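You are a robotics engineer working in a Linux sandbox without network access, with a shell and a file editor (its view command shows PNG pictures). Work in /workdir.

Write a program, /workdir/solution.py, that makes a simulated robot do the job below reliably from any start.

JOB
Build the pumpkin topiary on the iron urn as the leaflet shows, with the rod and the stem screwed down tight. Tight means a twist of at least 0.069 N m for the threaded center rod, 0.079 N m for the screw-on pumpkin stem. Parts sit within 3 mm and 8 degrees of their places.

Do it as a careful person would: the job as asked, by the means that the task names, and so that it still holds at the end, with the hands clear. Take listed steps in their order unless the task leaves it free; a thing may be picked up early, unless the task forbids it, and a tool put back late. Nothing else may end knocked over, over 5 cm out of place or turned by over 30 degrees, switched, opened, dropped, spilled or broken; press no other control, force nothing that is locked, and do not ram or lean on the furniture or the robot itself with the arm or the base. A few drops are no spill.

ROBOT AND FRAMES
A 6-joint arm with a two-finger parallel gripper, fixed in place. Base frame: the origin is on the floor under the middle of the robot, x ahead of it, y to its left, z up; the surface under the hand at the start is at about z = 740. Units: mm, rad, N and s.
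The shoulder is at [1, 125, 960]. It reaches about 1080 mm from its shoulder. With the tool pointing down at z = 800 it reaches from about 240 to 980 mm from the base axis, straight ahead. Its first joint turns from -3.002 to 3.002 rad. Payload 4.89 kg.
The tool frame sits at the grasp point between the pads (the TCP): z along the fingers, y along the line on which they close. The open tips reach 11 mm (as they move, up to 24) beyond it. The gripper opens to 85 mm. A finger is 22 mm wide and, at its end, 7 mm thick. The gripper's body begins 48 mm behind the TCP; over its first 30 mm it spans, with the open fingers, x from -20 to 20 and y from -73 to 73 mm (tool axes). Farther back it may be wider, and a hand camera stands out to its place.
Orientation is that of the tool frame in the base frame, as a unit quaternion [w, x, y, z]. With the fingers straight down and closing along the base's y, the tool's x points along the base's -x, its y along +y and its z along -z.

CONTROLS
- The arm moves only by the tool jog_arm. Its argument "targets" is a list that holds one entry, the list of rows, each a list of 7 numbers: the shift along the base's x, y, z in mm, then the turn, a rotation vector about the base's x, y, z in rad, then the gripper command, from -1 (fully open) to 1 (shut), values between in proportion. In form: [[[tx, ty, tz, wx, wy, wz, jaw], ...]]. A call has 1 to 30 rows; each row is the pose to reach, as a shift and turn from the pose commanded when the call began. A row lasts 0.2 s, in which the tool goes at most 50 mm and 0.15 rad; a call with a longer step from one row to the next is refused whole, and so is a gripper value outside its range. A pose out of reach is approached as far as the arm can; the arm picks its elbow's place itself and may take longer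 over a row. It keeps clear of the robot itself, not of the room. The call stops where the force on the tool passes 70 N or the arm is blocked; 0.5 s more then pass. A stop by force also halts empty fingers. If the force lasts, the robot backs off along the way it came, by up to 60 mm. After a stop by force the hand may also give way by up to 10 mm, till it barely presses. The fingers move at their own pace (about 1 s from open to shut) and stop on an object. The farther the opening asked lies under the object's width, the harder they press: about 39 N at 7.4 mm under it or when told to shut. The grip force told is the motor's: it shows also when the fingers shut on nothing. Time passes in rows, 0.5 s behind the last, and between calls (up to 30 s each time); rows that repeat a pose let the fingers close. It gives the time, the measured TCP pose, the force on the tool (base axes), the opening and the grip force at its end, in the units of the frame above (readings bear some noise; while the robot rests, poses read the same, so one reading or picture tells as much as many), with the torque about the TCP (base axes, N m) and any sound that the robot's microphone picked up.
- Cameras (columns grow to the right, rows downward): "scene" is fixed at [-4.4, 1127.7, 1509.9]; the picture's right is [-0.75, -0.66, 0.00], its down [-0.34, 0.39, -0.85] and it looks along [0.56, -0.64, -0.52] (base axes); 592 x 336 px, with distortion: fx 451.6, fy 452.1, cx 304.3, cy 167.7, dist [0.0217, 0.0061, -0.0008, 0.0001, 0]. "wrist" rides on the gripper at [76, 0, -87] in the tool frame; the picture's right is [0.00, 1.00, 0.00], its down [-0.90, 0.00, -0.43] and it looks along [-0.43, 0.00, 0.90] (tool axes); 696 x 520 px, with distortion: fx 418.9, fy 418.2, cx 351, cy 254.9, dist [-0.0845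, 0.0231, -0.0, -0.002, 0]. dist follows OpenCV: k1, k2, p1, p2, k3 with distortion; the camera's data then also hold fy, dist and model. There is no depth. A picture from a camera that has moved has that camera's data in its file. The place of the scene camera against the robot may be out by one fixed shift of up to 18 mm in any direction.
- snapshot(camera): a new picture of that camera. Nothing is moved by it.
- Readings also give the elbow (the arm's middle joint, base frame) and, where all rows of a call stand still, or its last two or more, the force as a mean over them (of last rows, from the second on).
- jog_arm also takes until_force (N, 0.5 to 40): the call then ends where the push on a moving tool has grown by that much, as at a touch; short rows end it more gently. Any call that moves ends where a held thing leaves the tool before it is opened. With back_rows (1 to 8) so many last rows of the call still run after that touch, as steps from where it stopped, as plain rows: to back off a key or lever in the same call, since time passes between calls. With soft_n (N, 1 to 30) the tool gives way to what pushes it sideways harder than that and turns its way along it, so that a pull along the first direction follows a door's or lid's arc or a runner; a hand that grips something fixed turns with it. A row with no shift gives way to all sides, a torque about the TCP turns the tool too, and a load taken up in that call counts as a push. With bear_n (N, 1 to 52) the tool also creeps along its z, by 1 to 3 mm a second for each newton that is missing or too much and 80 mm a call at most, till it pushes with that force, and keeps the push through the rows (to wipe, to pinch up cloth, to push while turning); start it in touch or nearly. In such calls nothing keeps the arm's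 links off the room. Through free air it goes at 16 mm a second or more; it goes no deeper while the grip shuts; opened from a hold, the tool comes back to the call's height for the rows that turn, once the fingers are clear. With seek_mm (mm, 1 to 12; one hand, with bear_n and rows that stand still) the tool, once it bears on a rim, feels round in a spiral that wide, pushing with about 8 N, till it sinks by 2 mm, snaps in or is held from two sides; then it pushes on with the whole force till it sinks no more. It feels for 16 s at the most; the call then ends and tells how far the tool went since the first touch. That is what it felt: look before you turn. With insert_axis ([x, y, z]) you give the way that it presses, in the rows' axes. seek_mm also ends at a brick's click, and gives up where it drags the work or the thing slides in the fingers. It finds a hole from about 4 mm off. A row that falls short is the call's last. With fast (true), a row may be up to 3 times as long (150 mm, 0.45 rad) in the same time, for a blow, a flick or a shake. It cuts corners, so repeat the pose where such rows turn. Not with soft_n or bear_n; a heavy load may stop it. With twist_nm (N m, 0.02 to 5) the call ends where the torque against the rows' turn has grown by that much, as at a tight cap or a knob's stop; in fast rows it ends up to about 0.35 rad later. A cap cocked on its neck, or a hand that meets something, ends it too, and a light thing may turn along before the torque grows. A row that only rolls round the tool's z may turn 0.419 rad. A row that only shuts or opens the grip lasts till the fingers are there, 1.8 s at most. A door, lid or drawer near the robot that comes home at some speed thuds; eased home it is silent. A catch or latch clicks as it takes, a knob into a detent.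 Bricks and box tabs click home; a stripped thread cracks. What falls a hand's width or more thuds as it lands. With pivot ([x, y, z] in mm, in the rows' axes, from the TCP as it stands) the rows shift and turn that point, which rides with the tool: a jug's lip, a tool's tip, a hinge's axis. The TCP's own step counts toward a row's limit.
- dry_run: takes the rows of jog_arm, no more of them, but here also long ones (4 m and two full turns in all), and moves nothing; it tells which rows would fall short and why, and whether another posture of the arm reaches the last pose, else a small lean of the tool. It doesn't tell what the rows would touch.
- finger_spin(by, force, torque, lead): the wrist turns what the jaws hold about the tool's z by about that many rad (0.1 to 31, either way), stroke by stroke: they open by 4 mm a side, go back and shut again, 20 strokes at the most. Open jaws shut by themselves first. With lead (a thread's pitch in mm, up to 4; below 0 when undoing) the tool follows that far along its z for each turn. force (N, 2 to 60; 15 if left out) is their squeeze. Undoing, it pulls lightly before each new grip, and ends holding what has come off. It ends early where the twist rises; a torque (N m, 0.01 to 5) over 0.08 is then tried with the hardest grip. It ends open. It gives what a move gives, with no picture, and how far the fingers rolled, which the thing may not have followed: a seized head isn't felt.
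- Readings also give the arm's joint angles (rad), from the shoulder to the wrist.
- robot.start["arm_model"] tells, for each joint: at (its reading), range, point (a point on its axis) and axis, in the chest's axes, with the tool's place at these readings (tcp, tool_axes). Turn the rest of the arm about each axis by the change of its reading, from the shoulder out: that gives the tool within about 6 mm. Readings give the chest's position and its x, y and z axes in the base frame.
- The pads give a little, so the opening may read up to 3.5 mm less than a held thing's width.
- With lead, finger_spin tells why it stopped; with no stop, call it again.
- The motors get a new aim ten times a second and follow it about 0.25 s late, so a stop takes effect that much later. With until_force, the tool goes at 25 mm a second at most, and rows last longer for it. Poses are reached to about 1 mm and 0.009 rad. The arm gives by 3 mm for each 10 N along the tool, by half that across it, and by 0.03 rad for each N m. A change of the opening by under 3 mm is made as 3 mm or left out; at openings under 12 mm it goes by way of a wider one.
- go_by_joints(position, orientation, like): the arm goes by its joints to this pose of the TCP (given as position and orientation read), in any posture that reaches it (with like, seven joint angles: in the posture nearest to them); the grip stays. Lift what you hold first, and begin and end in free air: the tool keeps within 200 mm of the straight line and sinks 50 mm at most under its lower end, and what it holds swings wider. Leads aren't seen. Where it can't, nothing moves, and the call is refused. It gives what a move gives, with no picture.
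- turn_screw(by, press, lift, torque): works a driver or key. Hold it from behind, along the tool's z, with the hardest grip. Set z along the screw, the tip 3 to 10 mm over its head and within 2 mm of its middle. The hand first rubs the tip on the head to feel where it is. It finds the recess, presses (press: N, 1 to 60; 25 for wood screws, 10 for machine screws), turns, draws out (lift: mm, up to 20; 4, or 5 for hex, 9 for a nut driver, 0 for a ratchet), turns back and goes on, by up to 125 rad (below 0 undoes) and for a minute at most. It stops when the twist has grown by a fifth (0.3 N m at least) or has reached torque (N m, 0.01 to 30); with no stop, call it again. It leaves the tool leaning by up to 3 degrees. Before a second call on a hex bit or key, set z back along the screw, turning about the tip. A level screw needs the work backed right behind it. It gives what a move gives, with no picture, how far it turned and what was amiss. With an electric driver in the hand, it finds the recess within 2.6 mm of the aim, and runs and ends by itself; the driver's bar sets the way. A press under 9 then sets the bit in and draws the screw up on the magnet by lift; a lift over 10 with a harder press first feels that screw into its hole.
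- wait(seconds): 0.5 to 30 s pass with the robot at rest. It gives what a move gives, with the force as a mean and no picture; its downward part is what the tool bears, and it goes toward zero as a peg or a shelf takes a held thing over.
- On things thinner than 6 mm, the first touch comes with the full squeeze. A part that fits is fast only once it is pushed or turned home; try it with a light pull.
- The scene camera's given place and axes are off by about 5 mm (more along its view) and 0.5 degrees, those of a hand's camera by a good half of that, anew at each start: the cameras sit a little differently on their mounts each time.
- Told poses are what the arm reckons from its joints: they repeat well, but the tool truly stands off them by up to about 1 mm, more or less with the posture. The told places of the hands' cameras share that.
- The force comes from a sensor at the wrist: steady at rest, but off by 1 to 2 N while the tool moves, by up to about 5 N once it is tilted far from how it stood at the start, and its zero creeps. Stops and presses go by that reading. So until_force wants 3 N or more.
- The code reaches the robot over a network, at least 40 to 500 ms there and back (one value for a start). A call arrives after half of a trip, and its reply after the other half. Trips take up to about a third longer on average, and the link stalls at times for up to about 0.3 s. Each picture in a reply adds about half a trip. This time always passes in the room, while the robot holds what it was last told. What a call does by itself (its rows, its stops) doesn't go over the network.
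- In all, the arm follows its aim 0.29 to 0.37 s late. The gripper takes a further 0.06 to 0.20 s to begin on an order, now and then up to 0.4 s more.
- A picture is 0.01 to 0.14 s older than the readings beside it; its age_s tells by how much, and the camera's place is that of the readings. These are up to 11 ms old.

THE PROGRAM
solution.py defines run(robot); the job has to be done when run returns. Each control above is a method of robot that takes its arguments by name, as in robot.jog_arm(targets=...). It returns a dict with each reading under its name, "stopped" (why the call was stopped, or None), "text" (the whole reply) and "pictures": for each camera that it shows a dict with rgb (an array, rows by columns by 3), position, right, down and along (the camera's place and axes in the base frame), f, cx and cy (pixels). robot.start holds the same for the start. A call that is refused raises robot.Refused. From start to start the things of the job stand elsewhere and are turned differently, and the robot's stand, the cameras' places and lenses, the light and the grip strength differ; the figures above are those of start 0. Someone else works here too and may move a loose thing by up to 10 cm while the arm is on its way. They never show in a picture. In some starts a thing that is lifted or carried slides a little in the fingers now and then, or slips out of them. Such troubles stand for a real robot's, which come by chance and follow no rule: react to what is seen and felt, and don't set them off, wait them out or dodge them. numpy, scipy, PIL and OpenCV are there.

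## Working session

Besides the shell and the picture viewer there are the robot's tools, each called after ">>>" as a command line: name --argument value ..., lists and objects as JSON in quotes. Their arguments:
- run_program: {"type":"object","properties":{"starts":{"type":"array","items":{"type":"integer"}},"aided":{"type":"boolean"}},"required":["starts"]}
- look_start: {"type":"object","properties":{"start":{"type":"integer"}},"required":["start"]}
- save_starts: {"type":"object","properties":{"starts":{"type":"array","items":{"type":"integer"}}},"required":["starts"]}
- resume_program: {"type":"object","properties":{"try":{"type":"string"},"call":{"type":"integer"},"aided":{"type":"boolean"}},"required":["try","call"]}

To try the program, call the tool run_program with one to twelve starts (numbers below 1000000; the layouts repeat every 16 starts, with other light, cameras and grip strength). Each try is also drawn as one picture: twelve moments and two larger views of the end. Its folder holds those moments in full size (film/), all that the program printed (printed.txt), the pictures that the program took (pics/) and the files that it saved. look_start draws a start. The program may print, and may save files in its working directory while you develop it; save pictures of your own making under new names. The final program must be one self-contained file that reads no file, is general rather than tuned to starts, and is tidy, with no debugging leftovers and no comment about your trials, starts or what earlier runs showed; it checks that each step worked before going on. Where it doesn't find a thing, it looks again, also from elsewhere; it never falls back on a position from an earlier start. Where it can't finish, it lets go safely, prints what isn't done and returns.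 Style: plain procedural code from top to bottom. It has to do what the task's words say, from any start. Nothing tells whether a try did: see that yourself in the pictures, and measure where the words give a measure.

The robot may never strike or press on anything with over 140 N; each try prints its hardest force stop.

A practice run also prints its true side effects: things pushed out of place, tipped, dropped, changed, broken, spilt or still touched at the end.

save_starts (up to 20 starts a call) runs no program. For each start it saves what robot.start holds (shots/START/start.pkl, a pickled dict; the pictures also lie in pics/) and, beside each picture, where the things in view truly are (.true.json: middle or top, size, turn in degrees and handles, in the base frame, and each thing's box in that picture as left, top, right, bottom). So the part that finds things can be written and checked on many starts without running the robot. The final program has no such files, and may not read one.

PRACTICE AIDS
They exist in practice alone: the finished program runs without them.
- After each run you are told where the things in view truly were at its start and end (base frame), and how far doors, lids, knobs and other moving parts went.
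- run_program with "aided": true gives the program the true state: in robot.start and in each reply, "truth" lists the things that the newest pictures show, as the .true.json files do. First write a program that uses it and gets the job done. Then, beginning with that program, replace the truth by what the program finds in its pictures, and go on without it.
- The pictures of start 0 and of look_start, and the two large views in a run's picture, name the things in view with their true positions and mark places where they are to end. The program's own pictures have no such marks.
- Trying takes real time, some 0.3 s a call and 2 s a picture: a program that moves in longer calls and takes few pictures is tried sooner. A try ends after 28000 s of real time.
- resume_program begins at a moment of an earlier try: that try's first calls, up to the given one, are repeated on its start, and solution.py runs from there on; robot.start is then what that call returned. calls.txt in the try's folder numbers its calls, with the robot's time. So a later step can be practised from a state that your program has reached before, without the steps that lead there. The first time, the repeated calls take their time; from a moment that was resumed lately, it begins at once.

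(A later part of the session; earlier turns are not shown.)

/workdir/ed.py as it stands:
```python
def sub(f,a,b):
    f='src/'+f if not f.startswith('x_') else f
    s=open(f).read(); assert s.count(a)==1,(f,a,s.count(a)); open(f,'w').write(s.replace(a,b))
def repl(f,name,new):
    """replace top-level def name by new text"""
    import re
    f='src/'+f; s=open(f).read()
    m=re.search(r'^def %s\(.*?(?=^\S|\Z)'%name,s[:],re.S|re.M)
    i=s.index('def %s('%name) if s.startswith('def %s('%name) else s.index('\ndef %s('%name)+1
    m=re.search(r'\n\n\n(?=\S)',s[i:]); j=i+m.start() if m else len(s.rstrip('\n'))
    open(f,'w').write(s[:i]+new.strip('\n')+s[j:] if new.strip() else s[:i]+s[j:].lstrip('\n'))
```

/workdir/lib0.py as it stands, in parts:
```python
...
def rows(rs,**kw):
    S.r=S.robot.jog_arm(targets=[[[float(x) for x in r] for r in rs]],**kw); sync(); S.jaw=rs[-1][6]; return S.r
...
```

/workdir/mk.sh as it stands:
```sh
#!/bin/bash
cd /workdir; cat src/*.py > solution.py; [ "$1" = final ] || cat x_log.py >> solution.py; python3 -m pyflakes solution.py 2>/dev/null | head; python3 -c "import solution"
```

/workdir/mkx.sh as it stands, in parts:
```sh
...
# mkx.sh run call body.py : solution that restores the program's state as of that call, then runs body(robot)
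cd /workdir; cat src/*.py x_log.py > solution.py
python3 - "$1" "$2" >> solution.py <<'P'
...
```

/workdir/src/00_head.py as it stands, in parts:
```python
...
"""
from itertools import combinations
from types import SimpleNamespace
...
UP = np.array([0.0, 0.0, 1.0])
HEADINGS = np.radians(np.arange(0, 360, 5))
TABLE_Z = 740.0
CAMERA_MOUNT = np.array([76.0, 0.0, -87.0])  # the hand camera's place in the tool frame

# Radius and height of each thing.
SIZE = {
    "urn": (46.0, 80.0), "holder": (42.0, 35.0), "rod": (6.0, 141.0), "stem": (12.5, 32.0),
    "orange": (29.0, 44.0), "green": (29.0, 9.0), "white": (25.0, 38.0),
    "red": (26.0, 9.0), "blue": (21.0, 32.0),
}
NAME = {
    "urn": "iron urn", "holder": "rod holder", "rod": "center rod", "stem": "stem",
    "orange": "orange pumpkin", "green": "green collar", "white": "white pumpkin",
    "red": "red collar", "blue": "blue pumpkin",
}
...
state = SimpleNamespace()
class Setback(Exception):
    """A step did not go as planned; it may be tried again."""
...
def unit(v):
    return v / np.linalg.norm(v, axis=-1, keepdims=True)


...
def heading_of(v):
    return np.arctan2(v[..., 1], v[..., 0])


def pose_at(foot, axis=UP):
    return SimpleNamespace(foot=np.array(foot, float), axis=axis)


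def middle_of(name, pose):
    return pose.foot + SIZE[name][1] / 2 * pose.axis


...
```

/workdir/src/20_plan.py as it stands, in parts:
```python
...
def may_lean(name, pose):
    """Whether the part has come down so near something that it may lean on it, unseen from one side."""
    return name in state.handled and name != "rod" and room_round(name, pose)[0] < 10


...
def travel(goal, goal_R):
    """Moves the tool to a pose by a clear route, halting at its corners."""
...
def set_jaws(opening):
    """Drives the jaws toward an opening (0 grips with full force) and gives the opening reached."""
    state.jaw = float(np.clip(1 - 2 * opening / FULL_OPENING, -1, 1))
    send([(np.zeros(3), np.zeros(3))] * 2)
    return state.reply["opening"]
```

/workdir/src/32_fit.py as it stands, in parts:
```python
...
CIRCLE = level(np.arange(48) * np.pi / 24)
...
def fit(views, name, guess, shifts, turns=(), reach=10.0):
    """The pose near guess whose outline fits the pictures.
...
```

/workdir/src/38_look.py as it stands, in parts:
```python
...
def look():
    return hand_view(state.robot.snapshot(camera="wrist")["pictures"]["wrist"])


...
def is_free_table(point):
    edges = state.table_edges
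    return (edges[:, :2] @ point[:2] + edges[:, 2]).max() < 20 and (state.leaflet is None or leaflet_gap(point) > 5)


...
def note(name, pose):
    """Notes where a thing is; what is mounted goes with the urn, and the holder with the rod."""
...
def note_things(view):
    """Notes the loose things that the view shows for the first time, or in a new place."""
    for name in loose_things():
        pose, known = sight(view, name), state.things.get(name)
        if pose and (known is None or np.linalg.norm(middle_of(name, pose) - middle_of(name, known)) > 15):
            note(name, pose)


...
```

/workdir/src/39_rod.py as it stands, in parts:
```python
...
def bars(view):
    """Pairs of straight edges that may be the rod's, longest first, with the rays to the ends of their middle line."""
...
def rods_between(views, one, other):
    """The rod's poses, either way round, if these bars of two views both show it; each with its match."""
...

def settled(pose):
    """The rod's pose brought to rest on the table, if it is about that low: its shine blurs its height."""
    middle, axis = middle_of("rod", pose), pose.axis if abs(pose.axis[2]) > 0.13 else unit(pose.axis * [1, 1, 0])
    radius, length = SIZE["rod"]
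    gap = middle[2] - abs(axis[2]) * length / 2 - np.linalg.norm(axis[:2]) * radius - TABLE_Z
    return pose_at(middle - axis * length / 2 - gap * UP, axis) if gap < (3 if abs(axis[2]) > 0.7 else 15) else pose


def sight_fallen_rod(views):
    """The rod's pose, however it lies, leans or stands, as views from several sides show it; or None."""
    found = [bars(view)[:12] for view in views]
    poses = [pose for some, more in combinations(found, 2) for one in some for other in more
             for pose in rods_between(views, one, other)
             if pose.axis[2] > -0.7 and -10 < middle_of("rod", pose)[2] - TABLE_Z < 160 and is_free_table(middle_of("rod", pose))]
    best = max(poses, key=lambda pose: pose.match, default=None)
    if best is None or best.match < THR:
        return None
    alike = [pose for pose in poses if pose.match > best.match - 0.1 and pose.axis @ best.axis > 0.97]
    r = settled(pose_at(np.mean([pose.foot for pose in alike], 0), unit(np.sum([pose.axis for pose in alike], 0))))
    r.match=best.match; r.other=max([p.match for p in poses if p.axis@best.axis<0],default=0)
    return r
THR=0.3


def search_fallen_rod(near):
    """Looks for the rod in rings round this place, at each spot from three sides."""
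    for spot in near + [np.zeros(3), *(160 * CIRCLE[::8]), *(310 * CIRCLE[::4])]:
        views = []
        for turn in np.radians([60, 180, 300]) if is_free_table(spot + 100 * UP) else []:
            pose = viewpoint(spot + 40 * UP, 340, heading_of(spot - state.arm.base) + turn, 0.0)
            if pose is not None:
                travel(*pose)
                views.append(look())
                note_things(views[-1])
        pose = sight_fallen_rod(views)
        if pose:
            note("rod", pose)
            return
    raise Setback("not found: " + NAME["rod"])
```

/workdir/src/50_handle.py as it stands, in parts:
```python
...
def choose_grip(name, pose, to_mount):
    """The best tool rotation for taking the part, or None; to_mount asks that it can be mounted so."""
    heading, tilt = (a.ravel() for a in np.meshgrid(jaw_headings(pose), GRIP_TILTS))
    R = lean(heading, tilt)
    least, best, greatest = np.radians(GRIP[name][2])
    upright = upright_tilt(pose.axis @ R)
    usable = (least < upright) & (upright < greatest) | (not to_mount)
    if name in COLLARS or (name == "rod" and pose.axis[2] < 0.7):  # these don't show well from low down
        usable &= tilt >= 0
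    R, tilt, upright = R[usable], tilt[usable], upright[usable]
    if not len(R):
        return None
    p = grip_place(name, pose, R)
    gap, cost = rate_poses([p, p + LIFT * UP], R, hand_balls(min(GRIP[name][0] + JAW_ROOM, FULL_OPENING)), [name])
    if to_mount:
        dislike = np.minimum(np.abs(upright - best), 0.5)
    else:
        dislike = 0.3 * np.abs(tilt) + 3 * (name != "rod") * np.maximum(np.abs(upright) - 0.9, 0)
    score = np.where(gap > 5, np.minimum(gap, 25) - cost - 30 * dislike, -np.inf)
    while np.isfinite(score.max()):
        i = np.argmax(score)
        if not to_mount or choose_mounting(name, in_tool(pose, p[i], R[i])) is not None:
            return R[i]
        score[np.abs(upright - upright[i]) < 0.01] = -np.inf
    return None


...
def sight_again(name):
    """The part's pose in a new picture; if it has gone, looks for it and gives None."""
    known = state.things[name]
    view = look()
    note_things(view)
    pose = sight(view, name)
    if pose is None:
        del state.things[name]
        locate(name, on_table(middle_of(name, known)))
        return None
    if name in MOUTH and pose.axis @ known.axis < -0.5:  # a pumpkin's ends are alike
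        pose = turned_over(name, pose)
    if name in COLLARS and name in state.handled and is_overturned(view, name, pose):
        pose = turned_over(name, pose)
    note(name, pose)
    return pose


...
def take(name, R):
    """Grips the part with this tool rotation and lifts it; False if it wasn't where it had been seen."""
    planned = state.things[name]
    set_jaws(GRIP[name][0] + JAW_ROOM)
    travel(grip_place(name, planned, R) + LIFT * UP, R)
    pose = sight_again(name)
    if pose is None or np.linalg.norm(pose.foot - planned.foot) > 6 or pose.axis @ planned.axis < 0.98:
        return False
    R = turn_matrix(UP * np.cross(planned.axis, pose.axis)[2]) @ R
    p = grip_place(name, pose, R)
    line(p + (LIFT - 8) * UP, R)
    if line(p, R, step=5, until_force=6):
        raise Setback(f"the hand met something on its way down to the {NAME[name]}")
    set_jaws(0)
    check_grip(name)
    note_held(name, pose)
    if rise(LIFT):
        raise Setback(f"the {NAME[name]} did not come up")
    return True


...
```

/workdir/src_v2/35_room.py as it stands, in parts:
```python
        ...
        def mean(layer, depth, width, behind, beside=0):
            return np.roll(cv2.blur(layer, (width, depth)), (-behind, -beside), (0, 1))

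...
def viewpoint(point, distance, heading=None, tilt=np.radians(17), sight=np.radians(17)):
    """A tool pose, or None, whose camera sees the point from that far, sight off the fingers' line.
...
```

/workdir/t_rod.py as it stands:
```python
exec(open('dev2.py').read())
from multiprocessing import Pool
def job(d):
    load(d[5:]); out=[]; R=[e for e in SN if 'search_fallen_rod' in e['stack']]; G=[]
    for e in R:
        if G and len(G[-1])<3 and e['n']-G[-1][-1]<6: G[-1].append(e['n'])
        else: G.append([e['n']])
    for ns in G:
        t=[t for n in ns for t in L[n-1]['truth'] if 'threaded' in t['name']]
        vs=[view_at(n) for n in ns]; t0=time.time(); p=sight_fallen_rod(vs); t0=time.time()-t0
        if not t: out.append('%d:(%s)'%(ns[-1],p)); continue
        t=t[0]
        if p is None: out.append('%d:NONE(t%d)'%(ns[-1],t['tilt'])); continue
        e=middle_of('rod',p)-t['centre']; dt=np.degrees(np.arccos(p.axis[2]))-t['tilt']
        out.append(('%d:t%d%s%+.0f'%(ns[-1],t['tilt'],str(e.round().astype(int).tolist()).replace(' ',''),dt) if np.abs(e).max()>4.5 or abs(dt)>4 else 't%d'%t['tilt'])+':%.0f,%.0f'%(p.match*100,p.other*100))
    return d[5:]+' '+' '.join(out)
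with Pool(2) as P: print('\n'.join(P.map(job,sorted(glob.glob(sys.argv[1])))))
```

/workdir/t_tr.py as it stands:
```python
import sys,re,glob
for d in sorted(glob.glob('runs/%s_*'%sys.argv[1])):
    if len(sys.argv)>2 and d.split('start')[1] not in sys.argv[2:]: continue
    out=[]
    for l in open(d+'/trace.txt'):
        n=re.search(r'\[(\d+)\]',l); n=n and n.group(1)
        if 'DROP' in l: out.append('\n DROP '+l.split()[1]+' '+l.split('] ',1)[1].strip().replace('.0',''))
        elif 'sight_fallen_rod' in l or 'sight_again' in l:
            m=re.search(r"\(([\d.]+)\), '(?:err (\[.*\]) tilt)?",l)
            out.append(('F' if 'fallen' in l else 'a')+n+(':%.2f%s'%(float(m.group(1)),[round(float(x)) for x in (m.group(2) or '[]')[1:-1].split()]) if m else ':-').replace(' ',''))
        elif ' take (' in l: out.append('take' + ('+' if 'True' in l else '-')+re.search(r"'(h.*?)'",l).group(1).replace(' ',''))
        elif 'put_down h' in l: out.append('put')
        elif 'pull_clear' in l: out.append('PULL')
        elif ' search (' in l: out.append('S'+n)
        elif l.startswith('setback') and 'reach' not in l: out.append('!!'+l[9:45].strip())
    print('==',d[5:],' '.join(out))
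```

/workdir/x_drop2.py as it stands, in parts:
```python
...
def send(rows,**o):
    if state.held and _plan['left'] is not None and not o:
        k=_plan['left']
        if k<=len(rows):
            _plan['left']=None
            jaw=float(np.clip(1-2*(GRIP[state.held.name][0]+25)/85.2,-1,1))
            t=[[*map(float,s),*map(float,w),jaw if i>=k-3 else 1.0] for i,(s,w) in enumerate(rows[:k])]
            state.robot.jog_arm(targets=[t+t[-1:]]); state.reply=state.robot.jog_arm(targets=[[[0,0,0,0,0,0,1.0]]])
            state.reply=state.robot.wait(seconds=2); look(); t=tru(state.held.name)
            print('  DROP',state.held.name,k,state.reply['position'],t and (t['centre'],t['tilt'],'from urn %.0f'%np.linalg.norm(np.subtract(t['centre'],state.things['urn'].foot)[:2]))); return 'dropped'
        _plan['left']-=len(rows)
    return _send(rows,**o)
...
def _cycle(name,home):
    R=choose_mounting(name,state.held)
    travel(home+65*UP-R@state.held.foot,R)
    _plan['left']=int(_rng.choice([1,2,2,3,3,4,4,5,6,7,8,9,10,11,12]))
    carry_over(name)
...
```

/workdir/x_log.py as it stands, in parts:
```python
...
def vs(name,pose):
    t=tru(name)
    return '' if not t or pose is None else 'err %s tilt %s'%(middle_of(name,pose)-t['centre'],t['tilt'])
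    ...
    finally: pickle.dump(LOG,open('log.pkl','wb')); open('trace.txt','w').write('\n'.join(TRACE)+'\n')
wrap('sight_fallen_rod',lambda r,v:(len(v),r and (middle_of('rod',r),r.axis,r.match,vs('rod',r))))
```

```bash
cd /workdir && cat > /tmp/e.py <<'E'
from ed import *
s=open('src/39_rod.py').read(); i=s.index('def sight_fallen_rod')
open('src/39_rod.py','w').write(s[:i]+'''def sight_fallen_rod(views):
    """The rod's pose, however it lies, leans or stands, as views from several sides show it; or None."""
    def is_likely(pose):
        middle = middle_of("rod", pose)
        return pose.match > 0.35 and pose.axis[2] > -STEEP and -10 < middle[2] - TABLE_Z < 160 and is_free_table(middle)

    pairs = [pair for some, more in combinations([bars(view)[:12] for view in views], 2) for pair in product(some, more)]
    poses = [pose for pair in pairs for pose in rods_between(views, *pair) if is_likely(pose)]
    if not poses:
        return None
    best = max(poses, key=lambda pose: pose.match)
    alike = [pose for pose in poses if pose.match > best.match - 0.1 and pose.axis @ best.axis > 0.97]
    foot, axis = np.mean([pose.foot for pose in alike], 0), unit(np.sum([pose.axis for pose in alike], 0))
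    if axis[2] < STEEP:
        return settled(pose_at(foot, axis))
    poses = [fit(views, "rod", pose_at(foot + shift * axis, axis), 5 * np.eye(3), 0.05 * np.eye(3), 5)
             for shift in range(-24, 33, 8)]
    return max((pose for pose in poses if pose.match > 0.55), key=lambda pose: pose.match, default=None)


def views_round(point):
    """Views of a point from three sides."""
    views, first = [], heading_of(point - state.arm.base) + state.random.uniform(0.5, 1.5)
    for heading in first + np.radians([0, 120, 240]):
        pose = viewpoint(point, 340, heading, 0.0)
        if pose is not None:
            travel(*pose)
            views.append(look())
            note_things(views[-1])
    return views


def search_fallen_rod(near):
    """Looks for the rod in rings round this place, and measures it once more where it seems to be."""
    for spot in near + 40 * UP + [np.zeros(3), *(160 * CIRCLE[::8]), *(310 * CIRCLE[::4])]:
        pose = is_free_table(spot + 60 * UP) and sight_fallen_rod(views_round(spot))
        pose = pose and sight_fallen_rod(views_round(middle_of("rod", pose)))
        if pose:
            note("rod", pose)
            return
    raise Setback("not found: " + NAME["rod"])


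''')
repl('39_rod.py','settled','''
def settled(pose):
    """The rod's pose brought to rest on the table, if it is about that low: its shine blurs its height."""
    radius, length = SIZE["rod"]
    middle, axis = middle_of("rod", pose), pose.axis if abs(pose.axis[2]) > 0.13 else unit(pose.axis * [1, 1, 0])
    gap = middle[2] - abs(axis[2]) * length / 2 - radius - TABLE_Z
    return pose_at(middle - axis * length / 2 - gap * UP, axis) if gap < 12 else pose
''')
sub('00_head.py','import combinations','import combinations, product')
sub('00_head.py','''TABLE_Z = 740.0
''','''TABLE_Z = 740.0
STEEP = 0.7  # a rod whose axis rises more than this stands rather than lies
''')
sub('20_plan.py','''    return name in state.handled and name != "rod" and''','''    standing = name == "rod" and pose.axis[2] > STEEP
    return name in state.handled and not standing and''')
sub('20_plan.py',', unseen from one side.','.')
sub('50_handle.py','pose.axis[2] < 0.7','pose.axis[2] < STEEP')
sub('50_handle.py','''        raise Setback(f"the hand met something on its way down to the {NAME[name]}")
    set_jaws(0)''','''        del state.things[name]
        raise Setback(f"the hand met something on its way down to the {NAME[name]}")
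    set_jaws(0)''')
sub('x_log.py',"r.axis,r.match,vs('rod',r)","r.axis,np.float64(getattr(r,'match',0)),vs('rod',r)")
sub('x_drop2.py','''    travel(home+65*UP-R@state.held.foot,R)
''','''    try: travel(home+65*UP-R@state.held.foot,R)
    except Setback: pass
''')
E
PYTHONPATH=. python3 /tmp/e.py; sed -i "s/+':%.0f,%.0f'%(p.match\*100,p.other\*100)//" t_rod.py; python3 t_rod.py 'runs/033_*' | sed 's/ t90//g'; sed -n '/^def take/,/^def check_hold/p' src/50_handle.py
```

```text
033_start55 t0 t0 t0 175:NONE(t90)
033_start56
033_start57 50:t86[0,-2,-5]+4
033_start58 t108 63:t110[2,5,1]-38 225:t110[-1,-5,-3]-6 t76
033_start59
033_start60 t0 73:NONE(t90) 82:NONE(t90) 142:t108[1,0,-1]-4 193:t102[0,2,-12]-3 250:t101[-2,-2,-8]+1 262:t101[1,0,-6]+2 274:t101[1,0,-8]+1 286:t101[0,0,-8]+0 385:NONE(t0)
def take(name, R):
    """Grips the part with this tool rotation and lifts it; False if it wasn't where it had been seen."""
    planned = state.things[name]
    set_jaws(GRIP[name][0] + JAW_ROOM)
    travel(grip_place(name, planned, R) + LIFT * UP, R)
    pose = sight_again(name)
    if pose is None or np.linalg.norm(pose.foot - planned.foot) > 6 or pose.axis @ planned.axis < 0.98:
        return False
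    R = turn_matrix(UP * np.cross(planned.axis, pose.axis)[2]) @ R
    p = grip_place(name, pose, R)
    line(p + (LIFT - 8) * UP, R)
    if line(p, R, step=5, until_force=6):
        del state.things[name]
        raise Setback(f"the hand met something on its way down to the {NAME[name]}")
    set_jaws(0)
    check_grip(name)
    note_held(name, pose)
    if rise(LIFT):
        raise Setback(f"the {NAME[name]} did not come up")
    return True


def check_hold(view):
```

```bash
cd /workdir && python3 - <<'E'
from ed import *
sub('x_drop2.py','''enumerate(rows[:k])]
''','''enumerate(rows[:k])] or [[0,0,0,0,0,0,jaw]]
''')
sub('x_drop2.py','[1,2,2,3,3,4,4,5,','[0,0,1,1,2,2,3,3,4,4,5,')
E
./mk.sh && cat x_drop2.py >> solution.py && echo "COUNTS=dict.fromkeys(PARTS,0)|{'rod':6}" >> solution.py && python3 -c "import solution"
```

```text
(no output)
```

>>> run_program --starts '[61,62,63,64,65,66,67,68]' --aided true

```text
start 61: the program ran to its end; ended at 1666 s after 744 calls; force stops 0; side effects: none; picture: runs/034_start61/film.png
truly, at the start (base frame, mm): cast iron urn middle [680.0, 434.0, 780.0], turned 90.0 degrees; large orange stacking pumpkin middle [653.0, 560.0, 762.0], turned -147.0 degrees; green leaf collar middle [576.0, 311.0, 744.0], turned -55.0 degrees; medium white stacking pumpkin middle [774.0, 367.0, 759.0], turned -109.0 degrees; red leaf collar middle [839.0, 597.0, 744.0], turned -9.0 degrees; small blue stacking pumpkin middle [779.0, 481.0, 756.0], turned 149.0 degrees; threaded center rod middle [752.0, 234.0, 815.0], turned -121.0 degrees; screw-on pumpkin stem middle [697.0, 108.0, 750.0], turned 85.0 degrees
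truly, at the end (base frame, mm): cast iron urn middle [680.0, 434.0, 780.0], turned 90.0 degrees; large orange stacking pumpkin middle [653.0, 560.0, 762.0], turned -147.0 degrees; green leaf collar middle [576.0, 311.0, 744.0], turned -55.0 degrees; medium white stacking pumpkin middle [781.0, 369.0, 759.0], turned -107.0 degrees; red leaf collar middle [535.0, 579.0, 744.0], turned -109.0 degrees; small blue stacking pumpkin middle [794.0, 500.0, 756.0], turned 100.0 degrees; threaded center rod middle [655.0, 444.0, 882.0], turned 79.0 degrees; screw-on pumpkin stem middle [697.0, 108.0, 750.0], turned 85.0 degrees
[113] setback: the center rod is out of reach
[124] setback: the fingers did not get round the center rod
[472] setback: not found: center rod
[621] setback: not found: center rod
[741] setback: not found: center rod
[744] END False

start 62: the program ran to its end; ended at 776 s after 401 calls; force stops 0; side effects: topiary rod is still touched; picture: runs/034_start62/film.png
truly, at the start (base frame, mm): cast iron urn middle [660.0, 498.0, 780.0], turned 26.0 degrees; large orange stacking pumpkin middle [634.0, 627.0, 762.0], turned -145.0 degrees; green leaf collar middle [583.0, 271.0, 744.0], turned 88.0 degrees; medium white stacking pumpkin middle [663.0, 381.0, 759.0], turned 46.0 degrees; red leaf collar middle [787.0, 576.0, 744.0], turned 80.0 degrees; small blue stacking pumpkin middle [681.0, 306.0, 756.0], turned -172.0 degrees; threaded center rod middle [786.0, 274.0, 815.0], turned -123.0 degrees; screw-on pumpkin stem middle [579.0, 360.0, 750.0], turned -124.0 degrees
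truly, at the end (base frame, mm): cast iron urn middle [660.0, 498.0, 780.0], turned 26.0 degrees; large orange stacking pumpkin middle [634.0, 627.0, 762.0], turned -145.0 degrees; green leaf collar middle [583.0, 271.0, 744.0], turned 88.0 degrees; medium white stacking pumpkin middle [659.0, 383.0, 759.0], turned 49.0 degrees; red leaf collar middle [787.0, 576.0, 744.0], turned 80.0 degrees; small blue stacking pumpkin middle [681.0, 306.0, 756.0], turned -172.0 degrees; threaded center rod middle [490.0, 579.0, 806.0], turned 105.0 degrees; screw-on pumpkin stem middle [579.0, 360.0, 750.0], turned -124.0 degrees; rod holder middle [787.0, 272.0, 757.0], turned -124.0 degrees
[401] END True

start 63: the program ran to its end; ended at 1422 s after 633 calls; force stops 0; side effects: topiary rod is still touched; picture: runs/034_start63/film.png
truly, at the start (base frame, mm): cast iron urn middle [760.0, 383.0, 780.0], turned 101.0 degrees; large orange stacking pumpkin middle [670.0, 661.0, 762.0], turned 110.0 degrees; green leaf collar middle [786.0, 131.0, 744.0], turned 143.0 degrees; medium white stacking pumpkin middle [650.0, 288.0, 759.0], turned -19.0 degrees; red leaf collar middle [548.0, 459.0, 744.0], turned 128.0 degrees; small blue stacking pumpkin middle [735.0, 524.0, 756.0], turned 100.0 degrees; threaded center rod middle [761.0, 250.0, 815.0], turned -121.0 degrees; screw-on pumpkin stem middle [653.0, 214.0, 750.0], turned -93.0 degrees
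truly, at the end (base frame, mm): cast iron urn middle [760.0, 383.0, 780.0], turned 101.0 degrees; large orange stacking pumpkin middle [670.0, 661.0, 762.0], turned 110.0 degrees; green leaf collar middle [786.0, 131.0, 744.0], turned 143.0 degrees; medium white stacking pumpkin middle [644.0, 287.0, 759.0], turned -20.0 degrees; red leaf collar middle [548.0, 459.0, 744.0], turned 128.0 degrees; small blue stacking pumpkin middle [735.0, 524.0, 756.0], turned 100.0 degrees; threaded center rod middle [626.0, 84.0, 806.0], turned 134.0 degrees; screw-on pumpkin stem middle [645.0, 205.0, 750.0], turned -121.0 degrees; rod holder middle [762.0, 251.0, 757.0], turned -119.0 degrees; topiary leaflet middle [994.0, 384.0, 873.0], turned -89.0 degrees
[64] setback: the hand met something on its way down to the center rod
[92] setback: the hand met something on its way down to the center rod
[343] setback: stopped on the way (stopped in row 7: the held thing left the tool; the commanded pose is now the measured one)
[542] setback: stopped on the way (stopped in row 11: the held thing left the tool; the commanded pose is now the measured one)
[633] END True

start 64: the program ran to its end; ended at 773 s after 399 calls; force stops 0; side effects: topiary rod is still touched; picture: runs/034_start64/film.png
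truly, at the start (base frame, mm): cast iron urn middle [655.0, 389.0, 780.0], turned 179.0 degrees; large orange stacking pumpkin middle [715.0, 553.0, 762.0], turned -163.0 degrees; green leaf collar middle [711.0, 74.0, 744.0], turned -53.0 degrees; medium white stacking pumpkin middle [854.0, 77.0, 759.0], turned 33.0 degrees; red leaf collar middle [816.0, 498.0, 744.0], turned -83.0 degrees; small blue stacking pumpkin middle [687.0, 664.0, 756.0], turned -15.0 degrees; threaded center rod middle [739.0, 191.0, 815.0], turned -96.0 degrees; screw-on pumpkin stem middle [563.0, 254.0, 750.0], turned -100.0 degrees; rod holder middle [739.0, 191.0, 757.0], turned -96.0 degrees
truly, at the end (base frame, mm): cast iron urn middle [655.0, 389.0, 780.0], turned 179.0 degrees; large orange stacking pumpkin middle [715.0, 553.0, 762.0], turned -163.0 degrees; green leaf collar middle [732.0, 57.0, 744.0], turned -58.0 degrees; medium white stacking pumpkin middle [858.0, 130.0, 759.0], turned 30.0 degrees; red leaf collar middle [816.0, 498.0, 744.0], turned -83.0 degrees; small blue stacking pumpkin middle [687.0, 664.0, 756.0], turned -15.0 degrees; threaded center rod middle [540.0, 145.0, 806.0], turned 48.0 degrees; screw-on pumpkin stem middle [563.0, 254.0, 750.0], turned -100.0 degrees; rod holder middle [739.0, 185.0, 757.0], turned -95.0 degrees
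[338] setback: stopped on the way (stopped in row 9: the held thing left the tool; the commanded pose is now the measured one)
[369] setback: the center rod did not come up
[399] END True

start 65: the program ran to its end; ended at 773 s after 393 calls; force stops 0; side effects: topiary rod is still touched; picture: runs/034_start65/film.png
truly, at the start (base frame, mm): cast iron urn middle [624.0, 531.0, 780.0], turned 105.0 degrees; large orange stacking pumpkin middle [817.0, 699.0, 762.0], turned -25.0 degrees; green leaf collar middle [774.0, 480.0, 744.0], turned 58.0 degrees; medium white stacking pumpkin middle [809.0, 269.0, 759.0], turned -163.0 degrees; red leaf collar middle [565.0, 308.0, 744.0], turned -50.0 degrees; small blue stacking pumpkin middle [759.0, 578.0, 756.0], turned -75.0 degrees; threaded center rod middle [720.0, 287.0, 815.0], turned -71.0 degrees; screw-on pumpkin stem middle [648.0, 437.0, 750.0], turned -147.0 degrees
truly, at the end (base frame, mm): medium white stacking pumpkin middle [809.0, 269.0, 759.0], turned -163.0 degrees; red leaf collar middle [544.0, 268.0, 744.0], turned -43.0 degrees; threaded center rod middle [714.0, 134.0, 806.0], turned -75.0 degrees; rod holder middle [723.0, 291.0, 757.0], turned -71.0 degrees; topiary leaflet middle [986.0, 372.0, 873.0], turned -93.0 degrees
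solution.py:1059: RuntimeWarning: divide by zero encountered in scalar divide
  depth = 2 * SIZE["rod"][0] * view.focus / np.linalg.norm(sides[0] - sides[1], axis=1).mean()
[393] END True

start 66: the program ran to its end; ended at 1391 s after 649 calls; force stops 0; side effects: none; picture: runs/034_start66/film.png
truly, at the start (base frame, mm): cast iron urn middle [719.0, -323.0, 780.0], turned 177.0 degrees; large orange stacking pumpkin middle [922.0, -162.0, 762.0], turned 139.0 degrees; green leaf collar middle [494.0, -522.0, 744.0], turned 52.0 degrees; medium white stacking pumpkin middle [668.0, -624.0, 759.0], turned 42.0 degrees; red leaf collar middle [575.0, -260.0, 744.0], turned -127.0 degrees; small blue stacking pumpkin middle [658.0, -185.0, 756.0], turned -99.0 degrees; threaded center rod middle [673.0, -466.0, 815.0], turned -136.0 degrees; screw-on pumpkin stem middle [509.0, -400.0, 750.0], turned 0.0 degrees
truly, at the end (base frame, mm): cast iron urn middle [719.0, -323.0, 780.0], turned 177.0 degrees; large orange stacking pumpkin middle [922.0, -162.0, 762.0], turned 139.0 degrees; green leaf collar middle [494.0, -522.0, 744.0], turned 52.0 degrees; medium white stacking pumpkin middle [668.0, -624.0, 759.0], turned 42.0 degrees; red leaf collar middle [575.0, -260.0, 744.0], turned -127.0 degrees; small blue stacking pumpkin middle [658.0, -185.0, 756.0], turned -99.0 degrees; threaded center rod middle [708.0, -301.0, 882.0], turned -59.0 degrees; screw-on pumpkin stem middle [509.0, -400.0, 750.0], turned 0.0 degrees
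[107] setback: the center rod is not between the pads
[371] setback: not found: center rod
[526] setback: not found: center rod
[646] setback: not found: center rod
[649] LOST rod

start 67: the program ran to its end; ended at 841 s after 418 calls; force stops 0; side effects: topiary rod is still touched; picture: runs/034_start67/film.png
truly, at the start (base frame, mm): cast iron urn middle [511.0, 432.0, 780.0], turned -122.0 degrees; large orange stacking pumpkin middle [622.0, 570.0, 762.0], turned -142.0 degrees; green leaf collar middle [637.0, 172.0, 744.0], turned 16.0 degrees; medium white stacking pumpkin middle [548.0, 270.0, 759.0], turned -80.0 degrees; red leaf collar middle [833.0, 620.0, 744.0], turned 35.0 degrees; small blue stacking pumpkin middle [673.0, 387.0, 756.0], turned -108.0 degrees; threaded center rod middle [689.0, 266.0, 815.0], turned -97.0 degrees; screw-on pumpkin stem middle [531.0, 165.0, 750.0], turned -61.0 degrees
truly, at the end (base frame, mm): cast iron urn middle [511.0, 432.0, 780.0], turned -122.0 degrees; large orange stacking pumpkin middle [622.0, 570.0, 762.0], turned -142.0 degrees; green leaf collar middle [637.0, 172.0, 744.0], turned 16.0 degrees; medium white stacking pumpkin middle [548.0, 270.0, 759.0], turned -80.0 degrees; red leaf collar middle [833.0, 620.0, 744.0], turned 35.0 degrees; small blue stacking pumpkin middle [717.0, 403.0, 756.0], turned -165.0 degrees; threaded center rod middle [401.0, 266.0, 806.0], turned -106.0 degrees; screw-on pumpkin stem middle [531.0, 165.0, 750.0], turned -61.0 degrees; rod holder middle [689.0, 266.0, 757.0], turned -97.0 degrees
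[102] setback: the center rod did not come up
[418] END True

start 68: the program ran to its end; ended at 838 s after 430 calls; force stops 0; side effects: topiary rod is still touched; picture: runs/034_start68/film.png
truly, at the start (base frame, mm): cast iron urn middle [524.0, 262.0, 780.0], turned -111.0 degrees; large orange stacking pumpkin middle [633.0, 563.0, 762.0], turned 40.0 degrees; green leaf collar middle [674.0, -2.0, 744.0], turned 133.0 degrees; medium white stacking pumpkin middle [757.0, 286.0, 759.0], turned -68.0 degrees; red leaf collar middle [675.0, 316.0, 744.0], turned 108.0 degrees; small blue stacking pumpkin middle [611.0, 464.0, 756.0], turned -52.0 degrees; threaded center rod middle [752.0, 132.0, 815.0], turned -110.0 degrees; screw-on pumpkin stem middle [605.0, 111.0, 750.0], turned 89.0 degrees; rod holder middle [752.0, 132.0, 757.0], turned -110.0 degrees
truly, at the end (base frame, mm): cast iron urn middle [524.0, 262.0, 780.0], turned -111.0 degrees; large orange stacking pumpkin middle [633.0, 563.0, 762.0], turned 40.0 degrees; medium white stacking pumpkin middle [761.0, 298.0, 759.0], turned -55.0 degrees; red leaf collar middle [730.0, 360.0, 744.0], turned 123.0 degrees; small blue stacking pumpkin middle [611.0, 464.0, 756.0], turned -52.0 degrees; threaded center rod middle [444.0, 446.0, 806.0], turned -15.0 degrees
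[430] END True
```

```bash
cd /workdir && python3 t_tr.py 034
```

```text
== 034_start61 S12 a29:1.00[-1,-1,0] take+h-5t28 put a42:0.97[-1,0,0] take+h-145t0 
 DROP rod ([751, 234, 815], 0, 'from urn 212') F64:0.82[0,0,2] F74:0.83[0,0,2] a77:0.81[1,0,2] take+h-31t0 
 DROP rod ([733, 408, 746], 90, 'from urn 59') F100:0.00[0,-2,0] F110:0.00[0,0,0] a113:0.96[0,0,0] PULL a119:0.99[0,0,0] PULL !!the fingers did not get round the ce a130:0.99[0,-1,0] put PULL F152:0.00[-1,-1,0] F161:0.00[-1,-1,0] a164:0.88[-1,0,0] take+h-30t41 
 DROP rod ([752, 235, 815], 0, 'from urn 212') F188:0.79[-1,0,2] F198:0.79[-1,-1,2] a201:0.82[0,-1,2] take+h-53t0 
 DROP rod ([753, 251, 845], 1, 'from urn 197') put F228:0.00[-1,0,0] F237:0.00[-1,0,0] a240:0.72[-1,0,0] take+h-47t41 
 DROP rod ([750, 239, 845], 0, 'from urn 207') F263:0.95[-1,1,2] F273:0.95[-1,0,2] a276:0.97[0,0,2] take+h-54t0 
 DROP rod ([655, 444, 882], 0, 'from urn 26') F300:0.84[0,-1,1] F310:- F318:- F328:- F337:0.80[-1,1,2] F347:- F357:- F367:- F376:- F386:- F396:- F405:- F413:- F423:- F433:- F443:- F453:- F463:- F472:- !!not found: center rod F486:- F496:- F505:- F515:- F525:- F535:- F545:- F554:0.80[-1,0,1] F564:- F573:0.88[-1,-2,1] F583:- F593:- F603:- F613:- F621:- !!not found: center rod F635:- F644:- F652:- F661:- F669:- F677:- F686:0.75[2,-2,-11] F696:- F706:- F716:- F725:- F733:- F741:- !!not found: center rod
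== 034_start62 S8 a26:0.93[0,0,0] take+h-145t0 
 DROP rod ([776, 434, 746], 90, 'from urn 133') F48:0.00[-1,2,0] F58:0.00[0,0,0] a62:0.76[0,0,0] take+h83t20 put F81:0.00[-2,1,0] F91:0.00[-1,0,0] a94:0.90[0,0,0] take+h-31t41 
 DROP rod ([714, 361, 746], 90, 'from urn 148') F117:0.00[-1,1,0] F126:0.00[-1,1,0] a129:0.91[-1,1,0] put PULL F150:0.00[1,-2,0] F160:0.00[1,-1,0] a163:0.69[1,0,0] take+h-29t41 
 DROP rod ([739, 518, 746], 90, 'from urn 82') F186:0.00[-1,0,0] F194:0.00[-1,-1,0] a197:0.82[-1,0,0] put PULL F219:0.00[1,0,0] F229:0.00[0,0,0] a232:0.92[1,-1,0] take+h-135t41 
 DROP rod ([495, 537, 746], 90, 'from urn 169') F253:0.00[0,-1,0] F262:0.00[1,-1,0] a266:0.88[0,-1,0] take+h-135t41 
 DROP rod ([500, 538, 746], 90, 'from urn 165') F286:0.00[1,-1,0] F296:0.00[1,0,0] a299:0.72[2,0,0] take+h-134t0 put F317:0.00[0,-1,0] F326:0.00[1,0,0] a330:0.87[1,-2,0] take+h-164t41 
 DROP rod ([531, 568, 746], 90, 'from urn 146') F351:0.00[0,-2,0] F361:0.00[0,-1,0] a365:0.75[1,-1,0] take+h-147t0 put F383:0.00[-1,-1,0] F393:0.00[0,0,0] a397:0.85[0,-2,0] take+h-164t41
== 034_start63 S6 a25:0.95[0,0,0] take-h-140t0 a28:0.96[0,0,0] take+h-140t0 
 DROP rod ([853, 377, 746], 90, 'from urn 93') F50:0.00[0,-1,0] F59:0.00[2,1,0] a62:0.71[2,2,0] !!the hand met something on its way do F77:0.00[0,-2,0] F87:0.00[1,-1,0] a90:0.66[2,0,0] !!the hand met something on its way do F105:0.00[0,0,0] F115:0.00[1,0,0] a118:0.46[1,0,0] take+h-114t0 put F137:0.00[0,-2,0] F147:0.00[1,-1,0] a151:0.89[1,-1,0] take+h-135t41 
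 DROP rod ([824, 350, 746], 90, 'from urn 72') F174:0.00[0,0,0] F184:0.00[2,-1,0] a187:0.86[1,-1,0] put PULL F209:- F219:0.00[4,-7,0] F228:0.00[1,-2,0] a232:0.82[2,-3,0] take+h-165t41 
 DROP rod ([673, 315, 746], 90, 'from urn 111') F255:0.00[0,1,13] F264:0.00[0,0,0] a267:0.83[-2,0,0] put PULL F289:0.00[0,1,0] F297:0.00[1,0,0] a300:0.66[3,0,0] take+h-104t41 
 DROP rod ([725, 173, 764], 108, 'from urn 213') F323:0.00[1,0,4] F332:0.00[0,-2,3] a335:0.87[0,-1,3] PULL !!stopped on the way (stopped in row 7 F356:0.00[2,-2,0] F366:0.00[2,-2,0] a369:0.70[1,-2,0] take+h-129t0 put F388:0.00[2,-1,13] F398:0.00[3,-1,24] F410:- F420:0.00[6,-5,0] F429:0.00[1,-3,0] a429:- take-h-131t0 a434:0.80[1,-3,0] take+h45t41 
 DROP rod ([764, 257, 845], 0, 'from urn 126') F458:0.95[1,0,0] F467:0.94[1,-1,2] a470:0.95[1,0,2] take+h-75t0 
 DROP rod ([679, 172, 746], 90, 'from urn 226') F492:- F502:- F512:- F522:0.00[1,2,0] F531:0.00[1,0,0] a534:0.85[2,1,0] PULL !!stopped on the way (stopped in row 1 F555:0.00[0,-2,0] F565:0.00[1,-1,0] a568:0.85[1,-1,0] take+h-110t0 put F587:- F597:0.00[5,-5,0] F607:- F616:0.00[2,-2,0] F626:0.00[3,-2,0] a629:0.57[2,0,0] take+h-136t41
== 034_start64 S18 a35:0.95[0,0,0] take+h-155t0 
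 DROP rod ([741, 107, 746], 90, 'from urn 295') F57:0.00[-1,-2,0] F67:0.00[-1,-2,0] a70:0.85[0,-1,0] put PULL F93:0.00[-2,-1,0] F102:0.00[-1,-1,0] a107:0.89[-1,0,0] take+h30t41 
 DROP rod ([746, 305, 746], 90, 'from urn 124') F132:0.00[-1,-2,0] F142:0.00[0,-1,0] a145:1.00[-1,0,0] put PULL F166:0.00[-2,0,0] F174:0.00[-1,-1,0] a177:0.91[-1,0,0] take+h-45t41 
 DROP rod ([726, 291, 746], 90, 'from urn 121') F201:0.00[0,-2,0] F210:0.00[0,-2,0] a213:0.97[0,-1,0] put PULL F236:0.00[-1,0,0] F246:0.00[-1,0,0] a249:0.74[-1,1,0] take+h-31t41 
 DROP rod ([737, 206, 845], 7, 'from urn 200') 
 DROP rod ([746, 333, 746], 90, 'from urn 107') F280:0.00[-2,0,0] F290:0.00[-1,0,0] a293:0.87[0,0,0] take+h-103t41 
 DROP rod ([643, 261, 746], 90, 'from urn 128') F317:0.00[1,-1,0] F327:0.00[-2,-2,0] a330:0.78[-2,-2,0] PULL !!stopped on the way (stopped in row 9 F352:0.00[-1,-1,0] F362:0.00[-1,0,0] a365:0.81[-1,0,0] !!the center rod did not come up F382:0.00[-1,-1,0] F392:0.00[-1,0,0] a395:0.83[0,0,0] take+h-43t41
== 034_start65 S6 a23:0.98[0,1,0] take+h-145t0 
 DROP rod ([702, 561, 746], 90, 'from urn 84') F45:0.00[-1,0,0] F55:0.00[0,1,0] a58:0.97[-1,1,0] put PULL F82:0.00[-1,1,0] F91:0.00[-1,1,0] a94:0.94[0,1,0] take+h-60t41 
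 DROP rod ([722, 299, 845], 7, 'from urn 252') 
 DROP rod ([705, 397, 746], 90, 'from urn 157') F125:0.00[0,-2,0] F135:0.00[-1,-1,0] a138:0.95[-1,0,0] put PULL F159:0.00[1,0,0] F169:0.00[1,-1,0] a173:0.79[2,-2,0] take+h-150t41 
 DROP rod ([539, 308, 746], 90, 'from urn 239') F198:- F207:- F216:- F226:- F235:0.00[-1,2,0] F244:0.00[-1,0,0] a247:0.82[-1,-1,0] put PULL F270:0.00[-1,0,0] F278:0.00[0,-1,0] a281:0.93[0,0,0] take+h-45t41 
 DROP rod ([733, 313, 836], 21, 'from urn 244') F304:0.93[-1,-1,2] F314:0.93[-1,0,2] a317:0.97[-1,0,2] take+h-112t20 
 DROP rod ([688, 415, 746], 90, 'from urn 133') F339:0.00[-2,1,0] F349:0.00[-1,-2,0] a352:0.96[-1,0,0] put PULL F375:0.00[-1,-1,0] F384:0.00[0,-2,0] a389:0.88[0,0,0] take+h15t41
== 034_start66 S14 a31:0.99[0,1,0] take+h155t0 
 DROP rod ([741, -528, 746], 90, 'from urn 208') F53:0.00[-1,2,0] F63:0.00[1,1,0] a66:0.82[1,1,0] put PULL F90:0.00[0,1,0] F99:0.00[-2,1,0] a104:0.58[-1,0,0] !!the center rod is not between the pa F121:0.00[-2,1,0] F131:0.00[-1,1,0] a131:- take-h-31t41 a136:0.76[0,1,0] take+h-27t41 
 DROP rod ([681, -450, 845], 0, 'from urn 134') F161:0.99[0,1,1] F170:0.95[0,0,0] a173:0.96[0,0,0] take+h-70t0 
 DROP rod ([708, -301, 882], 0, 'from urn 23') F198:0.87[0,1,0] F208:- F218:- F228:- F237:- F247:- F257:0.92[-1,-1,1] F266:- F275:0.58[1,-1,2] F285:- F295:- F305:- F314:- F324:- F334:- F342:- F352:- F362:- F371:- !!not found: center rod F383:- F393:- F403:0.91[-1,-1,1] F413:- F422:- F432:- F442:- F442:- F451:- F461:0.85[0,1,0] F470:- F479:- F489:- F499:- F509:- F517:- F526:- !!not found: center rod F539:- F549:- F559:- F568:- F576:- F584:- F593:- F601:- F609:- F618:- F628:- F638:- F646:- !!not found: center rod
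== 034_start67 S6 a23:0.98[0,1,0] take+h-150t0 
 DROP rod ([592, 398, 810], 0, 'from urn 89') F45:0.95[0,1,-1] F55:0.97[0,1,-2] a58:0.91[-1,2,-2] take+h-33t0 
 DROP rod ([570, 357, 746], 90, 'from urn 97') F81:0.00[-1,2,0] F91:0.00[-1,4,0] a94:0.89[-4,3,0] PULL !!the center rod did not come up F114:0.00[0,-1,0] F124:0.00[-1,-1,0] a127:0.90[-3,-1,0] put PULL F149:0.00[0,1,0] F157:0.00[0,0,0] a160:0.95[0,1,0] take+h-15t41 
 DROP rod ([576, 432, 746], 90, 'from urn 66') F184:0.00[-1,0,0] F193:0.00[0,2,0] a196:0.93[0,1,0] put PULL F220:0.00[-1,0,0] F229:0.00[-1,0,0] a232:0.70[1,0,0] take+h-105t41 
 DROP rod ([685, 273, 845], 0, 'from urn 237') F255:0.97[0,1,0] F265:0.95[0,1,-1] a268:0.99[-1,1,-1] take+h-33t0 
 DROP rod ([760, 254, 765], 109, 'from urn 307') F290:0.00[0,2,3] F300:0.00[1,1,3] a303:0.81[1,1,3] put PULL F326:0.00[0,-1,0] F336:0.00[1,-1,0] a341:0.72[0,0,0] take+h16t41 
 DROP rod ([503, 601, 746], 90, 'from urn 169') F368:0.00[-1,0,0] F377:0.00[-1,1,0] a380:0.89[0,1,0] take+h-88t0 put F401:0.00[0,0,0] F410:0.00[0,0,0] a414:0.69[-2,-2,0] take+h165t41
== 034_start68 S8 a25:0.96[0,0,0] take+h-155t0 
 DROP rod ([632, 242, 810], 0, 'from urn 110') F47:0.93[-1,0,-1] F57:0.99[-1,0,0] a60:0.93[0,0,0] take+h-37t0 
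 DROP rod ([776, 234, 746], 90, 'from urn 253') F83:0.00[-2,1,0] F93:0.00[-1,0,0] a96:0.93[0,0,0] put PULL F118:0.00[-1,0,0] F128:0.00[-1,0,0] a131:0.87[-3,-2,0] take+h-30t41 
 DROP rod ([751, 233, 746], 90, 'from urn 229') F155:0.00[-1,-1,0] F165:0.00[0,0,0] a168:0.89[0,0,0] put PULL F190:0.00[0,-1,0] F199:0.00[0,0,0] a203:0.70[-3,-2,0] take+h120t41 
 DROP rod ([661, 355, 746], 90, 'from urn 165') F227:0.63[-30,1,79] F237:0.00[0,0,0] a240:0.97[0,0,0] put PULL F262:0.00[0,0,0] F271:0.00[0,-1,0] a274:0.70[1,-1,0] take+h-105t41 
 DROP rod ([656, 135, 746], 90, 'from urn 183') F297:0.00[-1,0,0] F305:0.00[0,0,0] a308:0.99[0,0,0] put PULL F331:0.00[-1,-1,0] F340:0.00[0,-1,0] a344:0.67[-3,-1,0] take+h120t41 
 DROP rod ([680, 360, 746], 90, 'from urn 184') F369:- F378:0.00[-1,0,0] F388:0.00[0,0,0] a391:0.98[0,0,0] put PULL F413:0.00[-1,0,0] F423:0.00[-1,0,0] a426:0.67[1,-1,0] take+h-105t41
```

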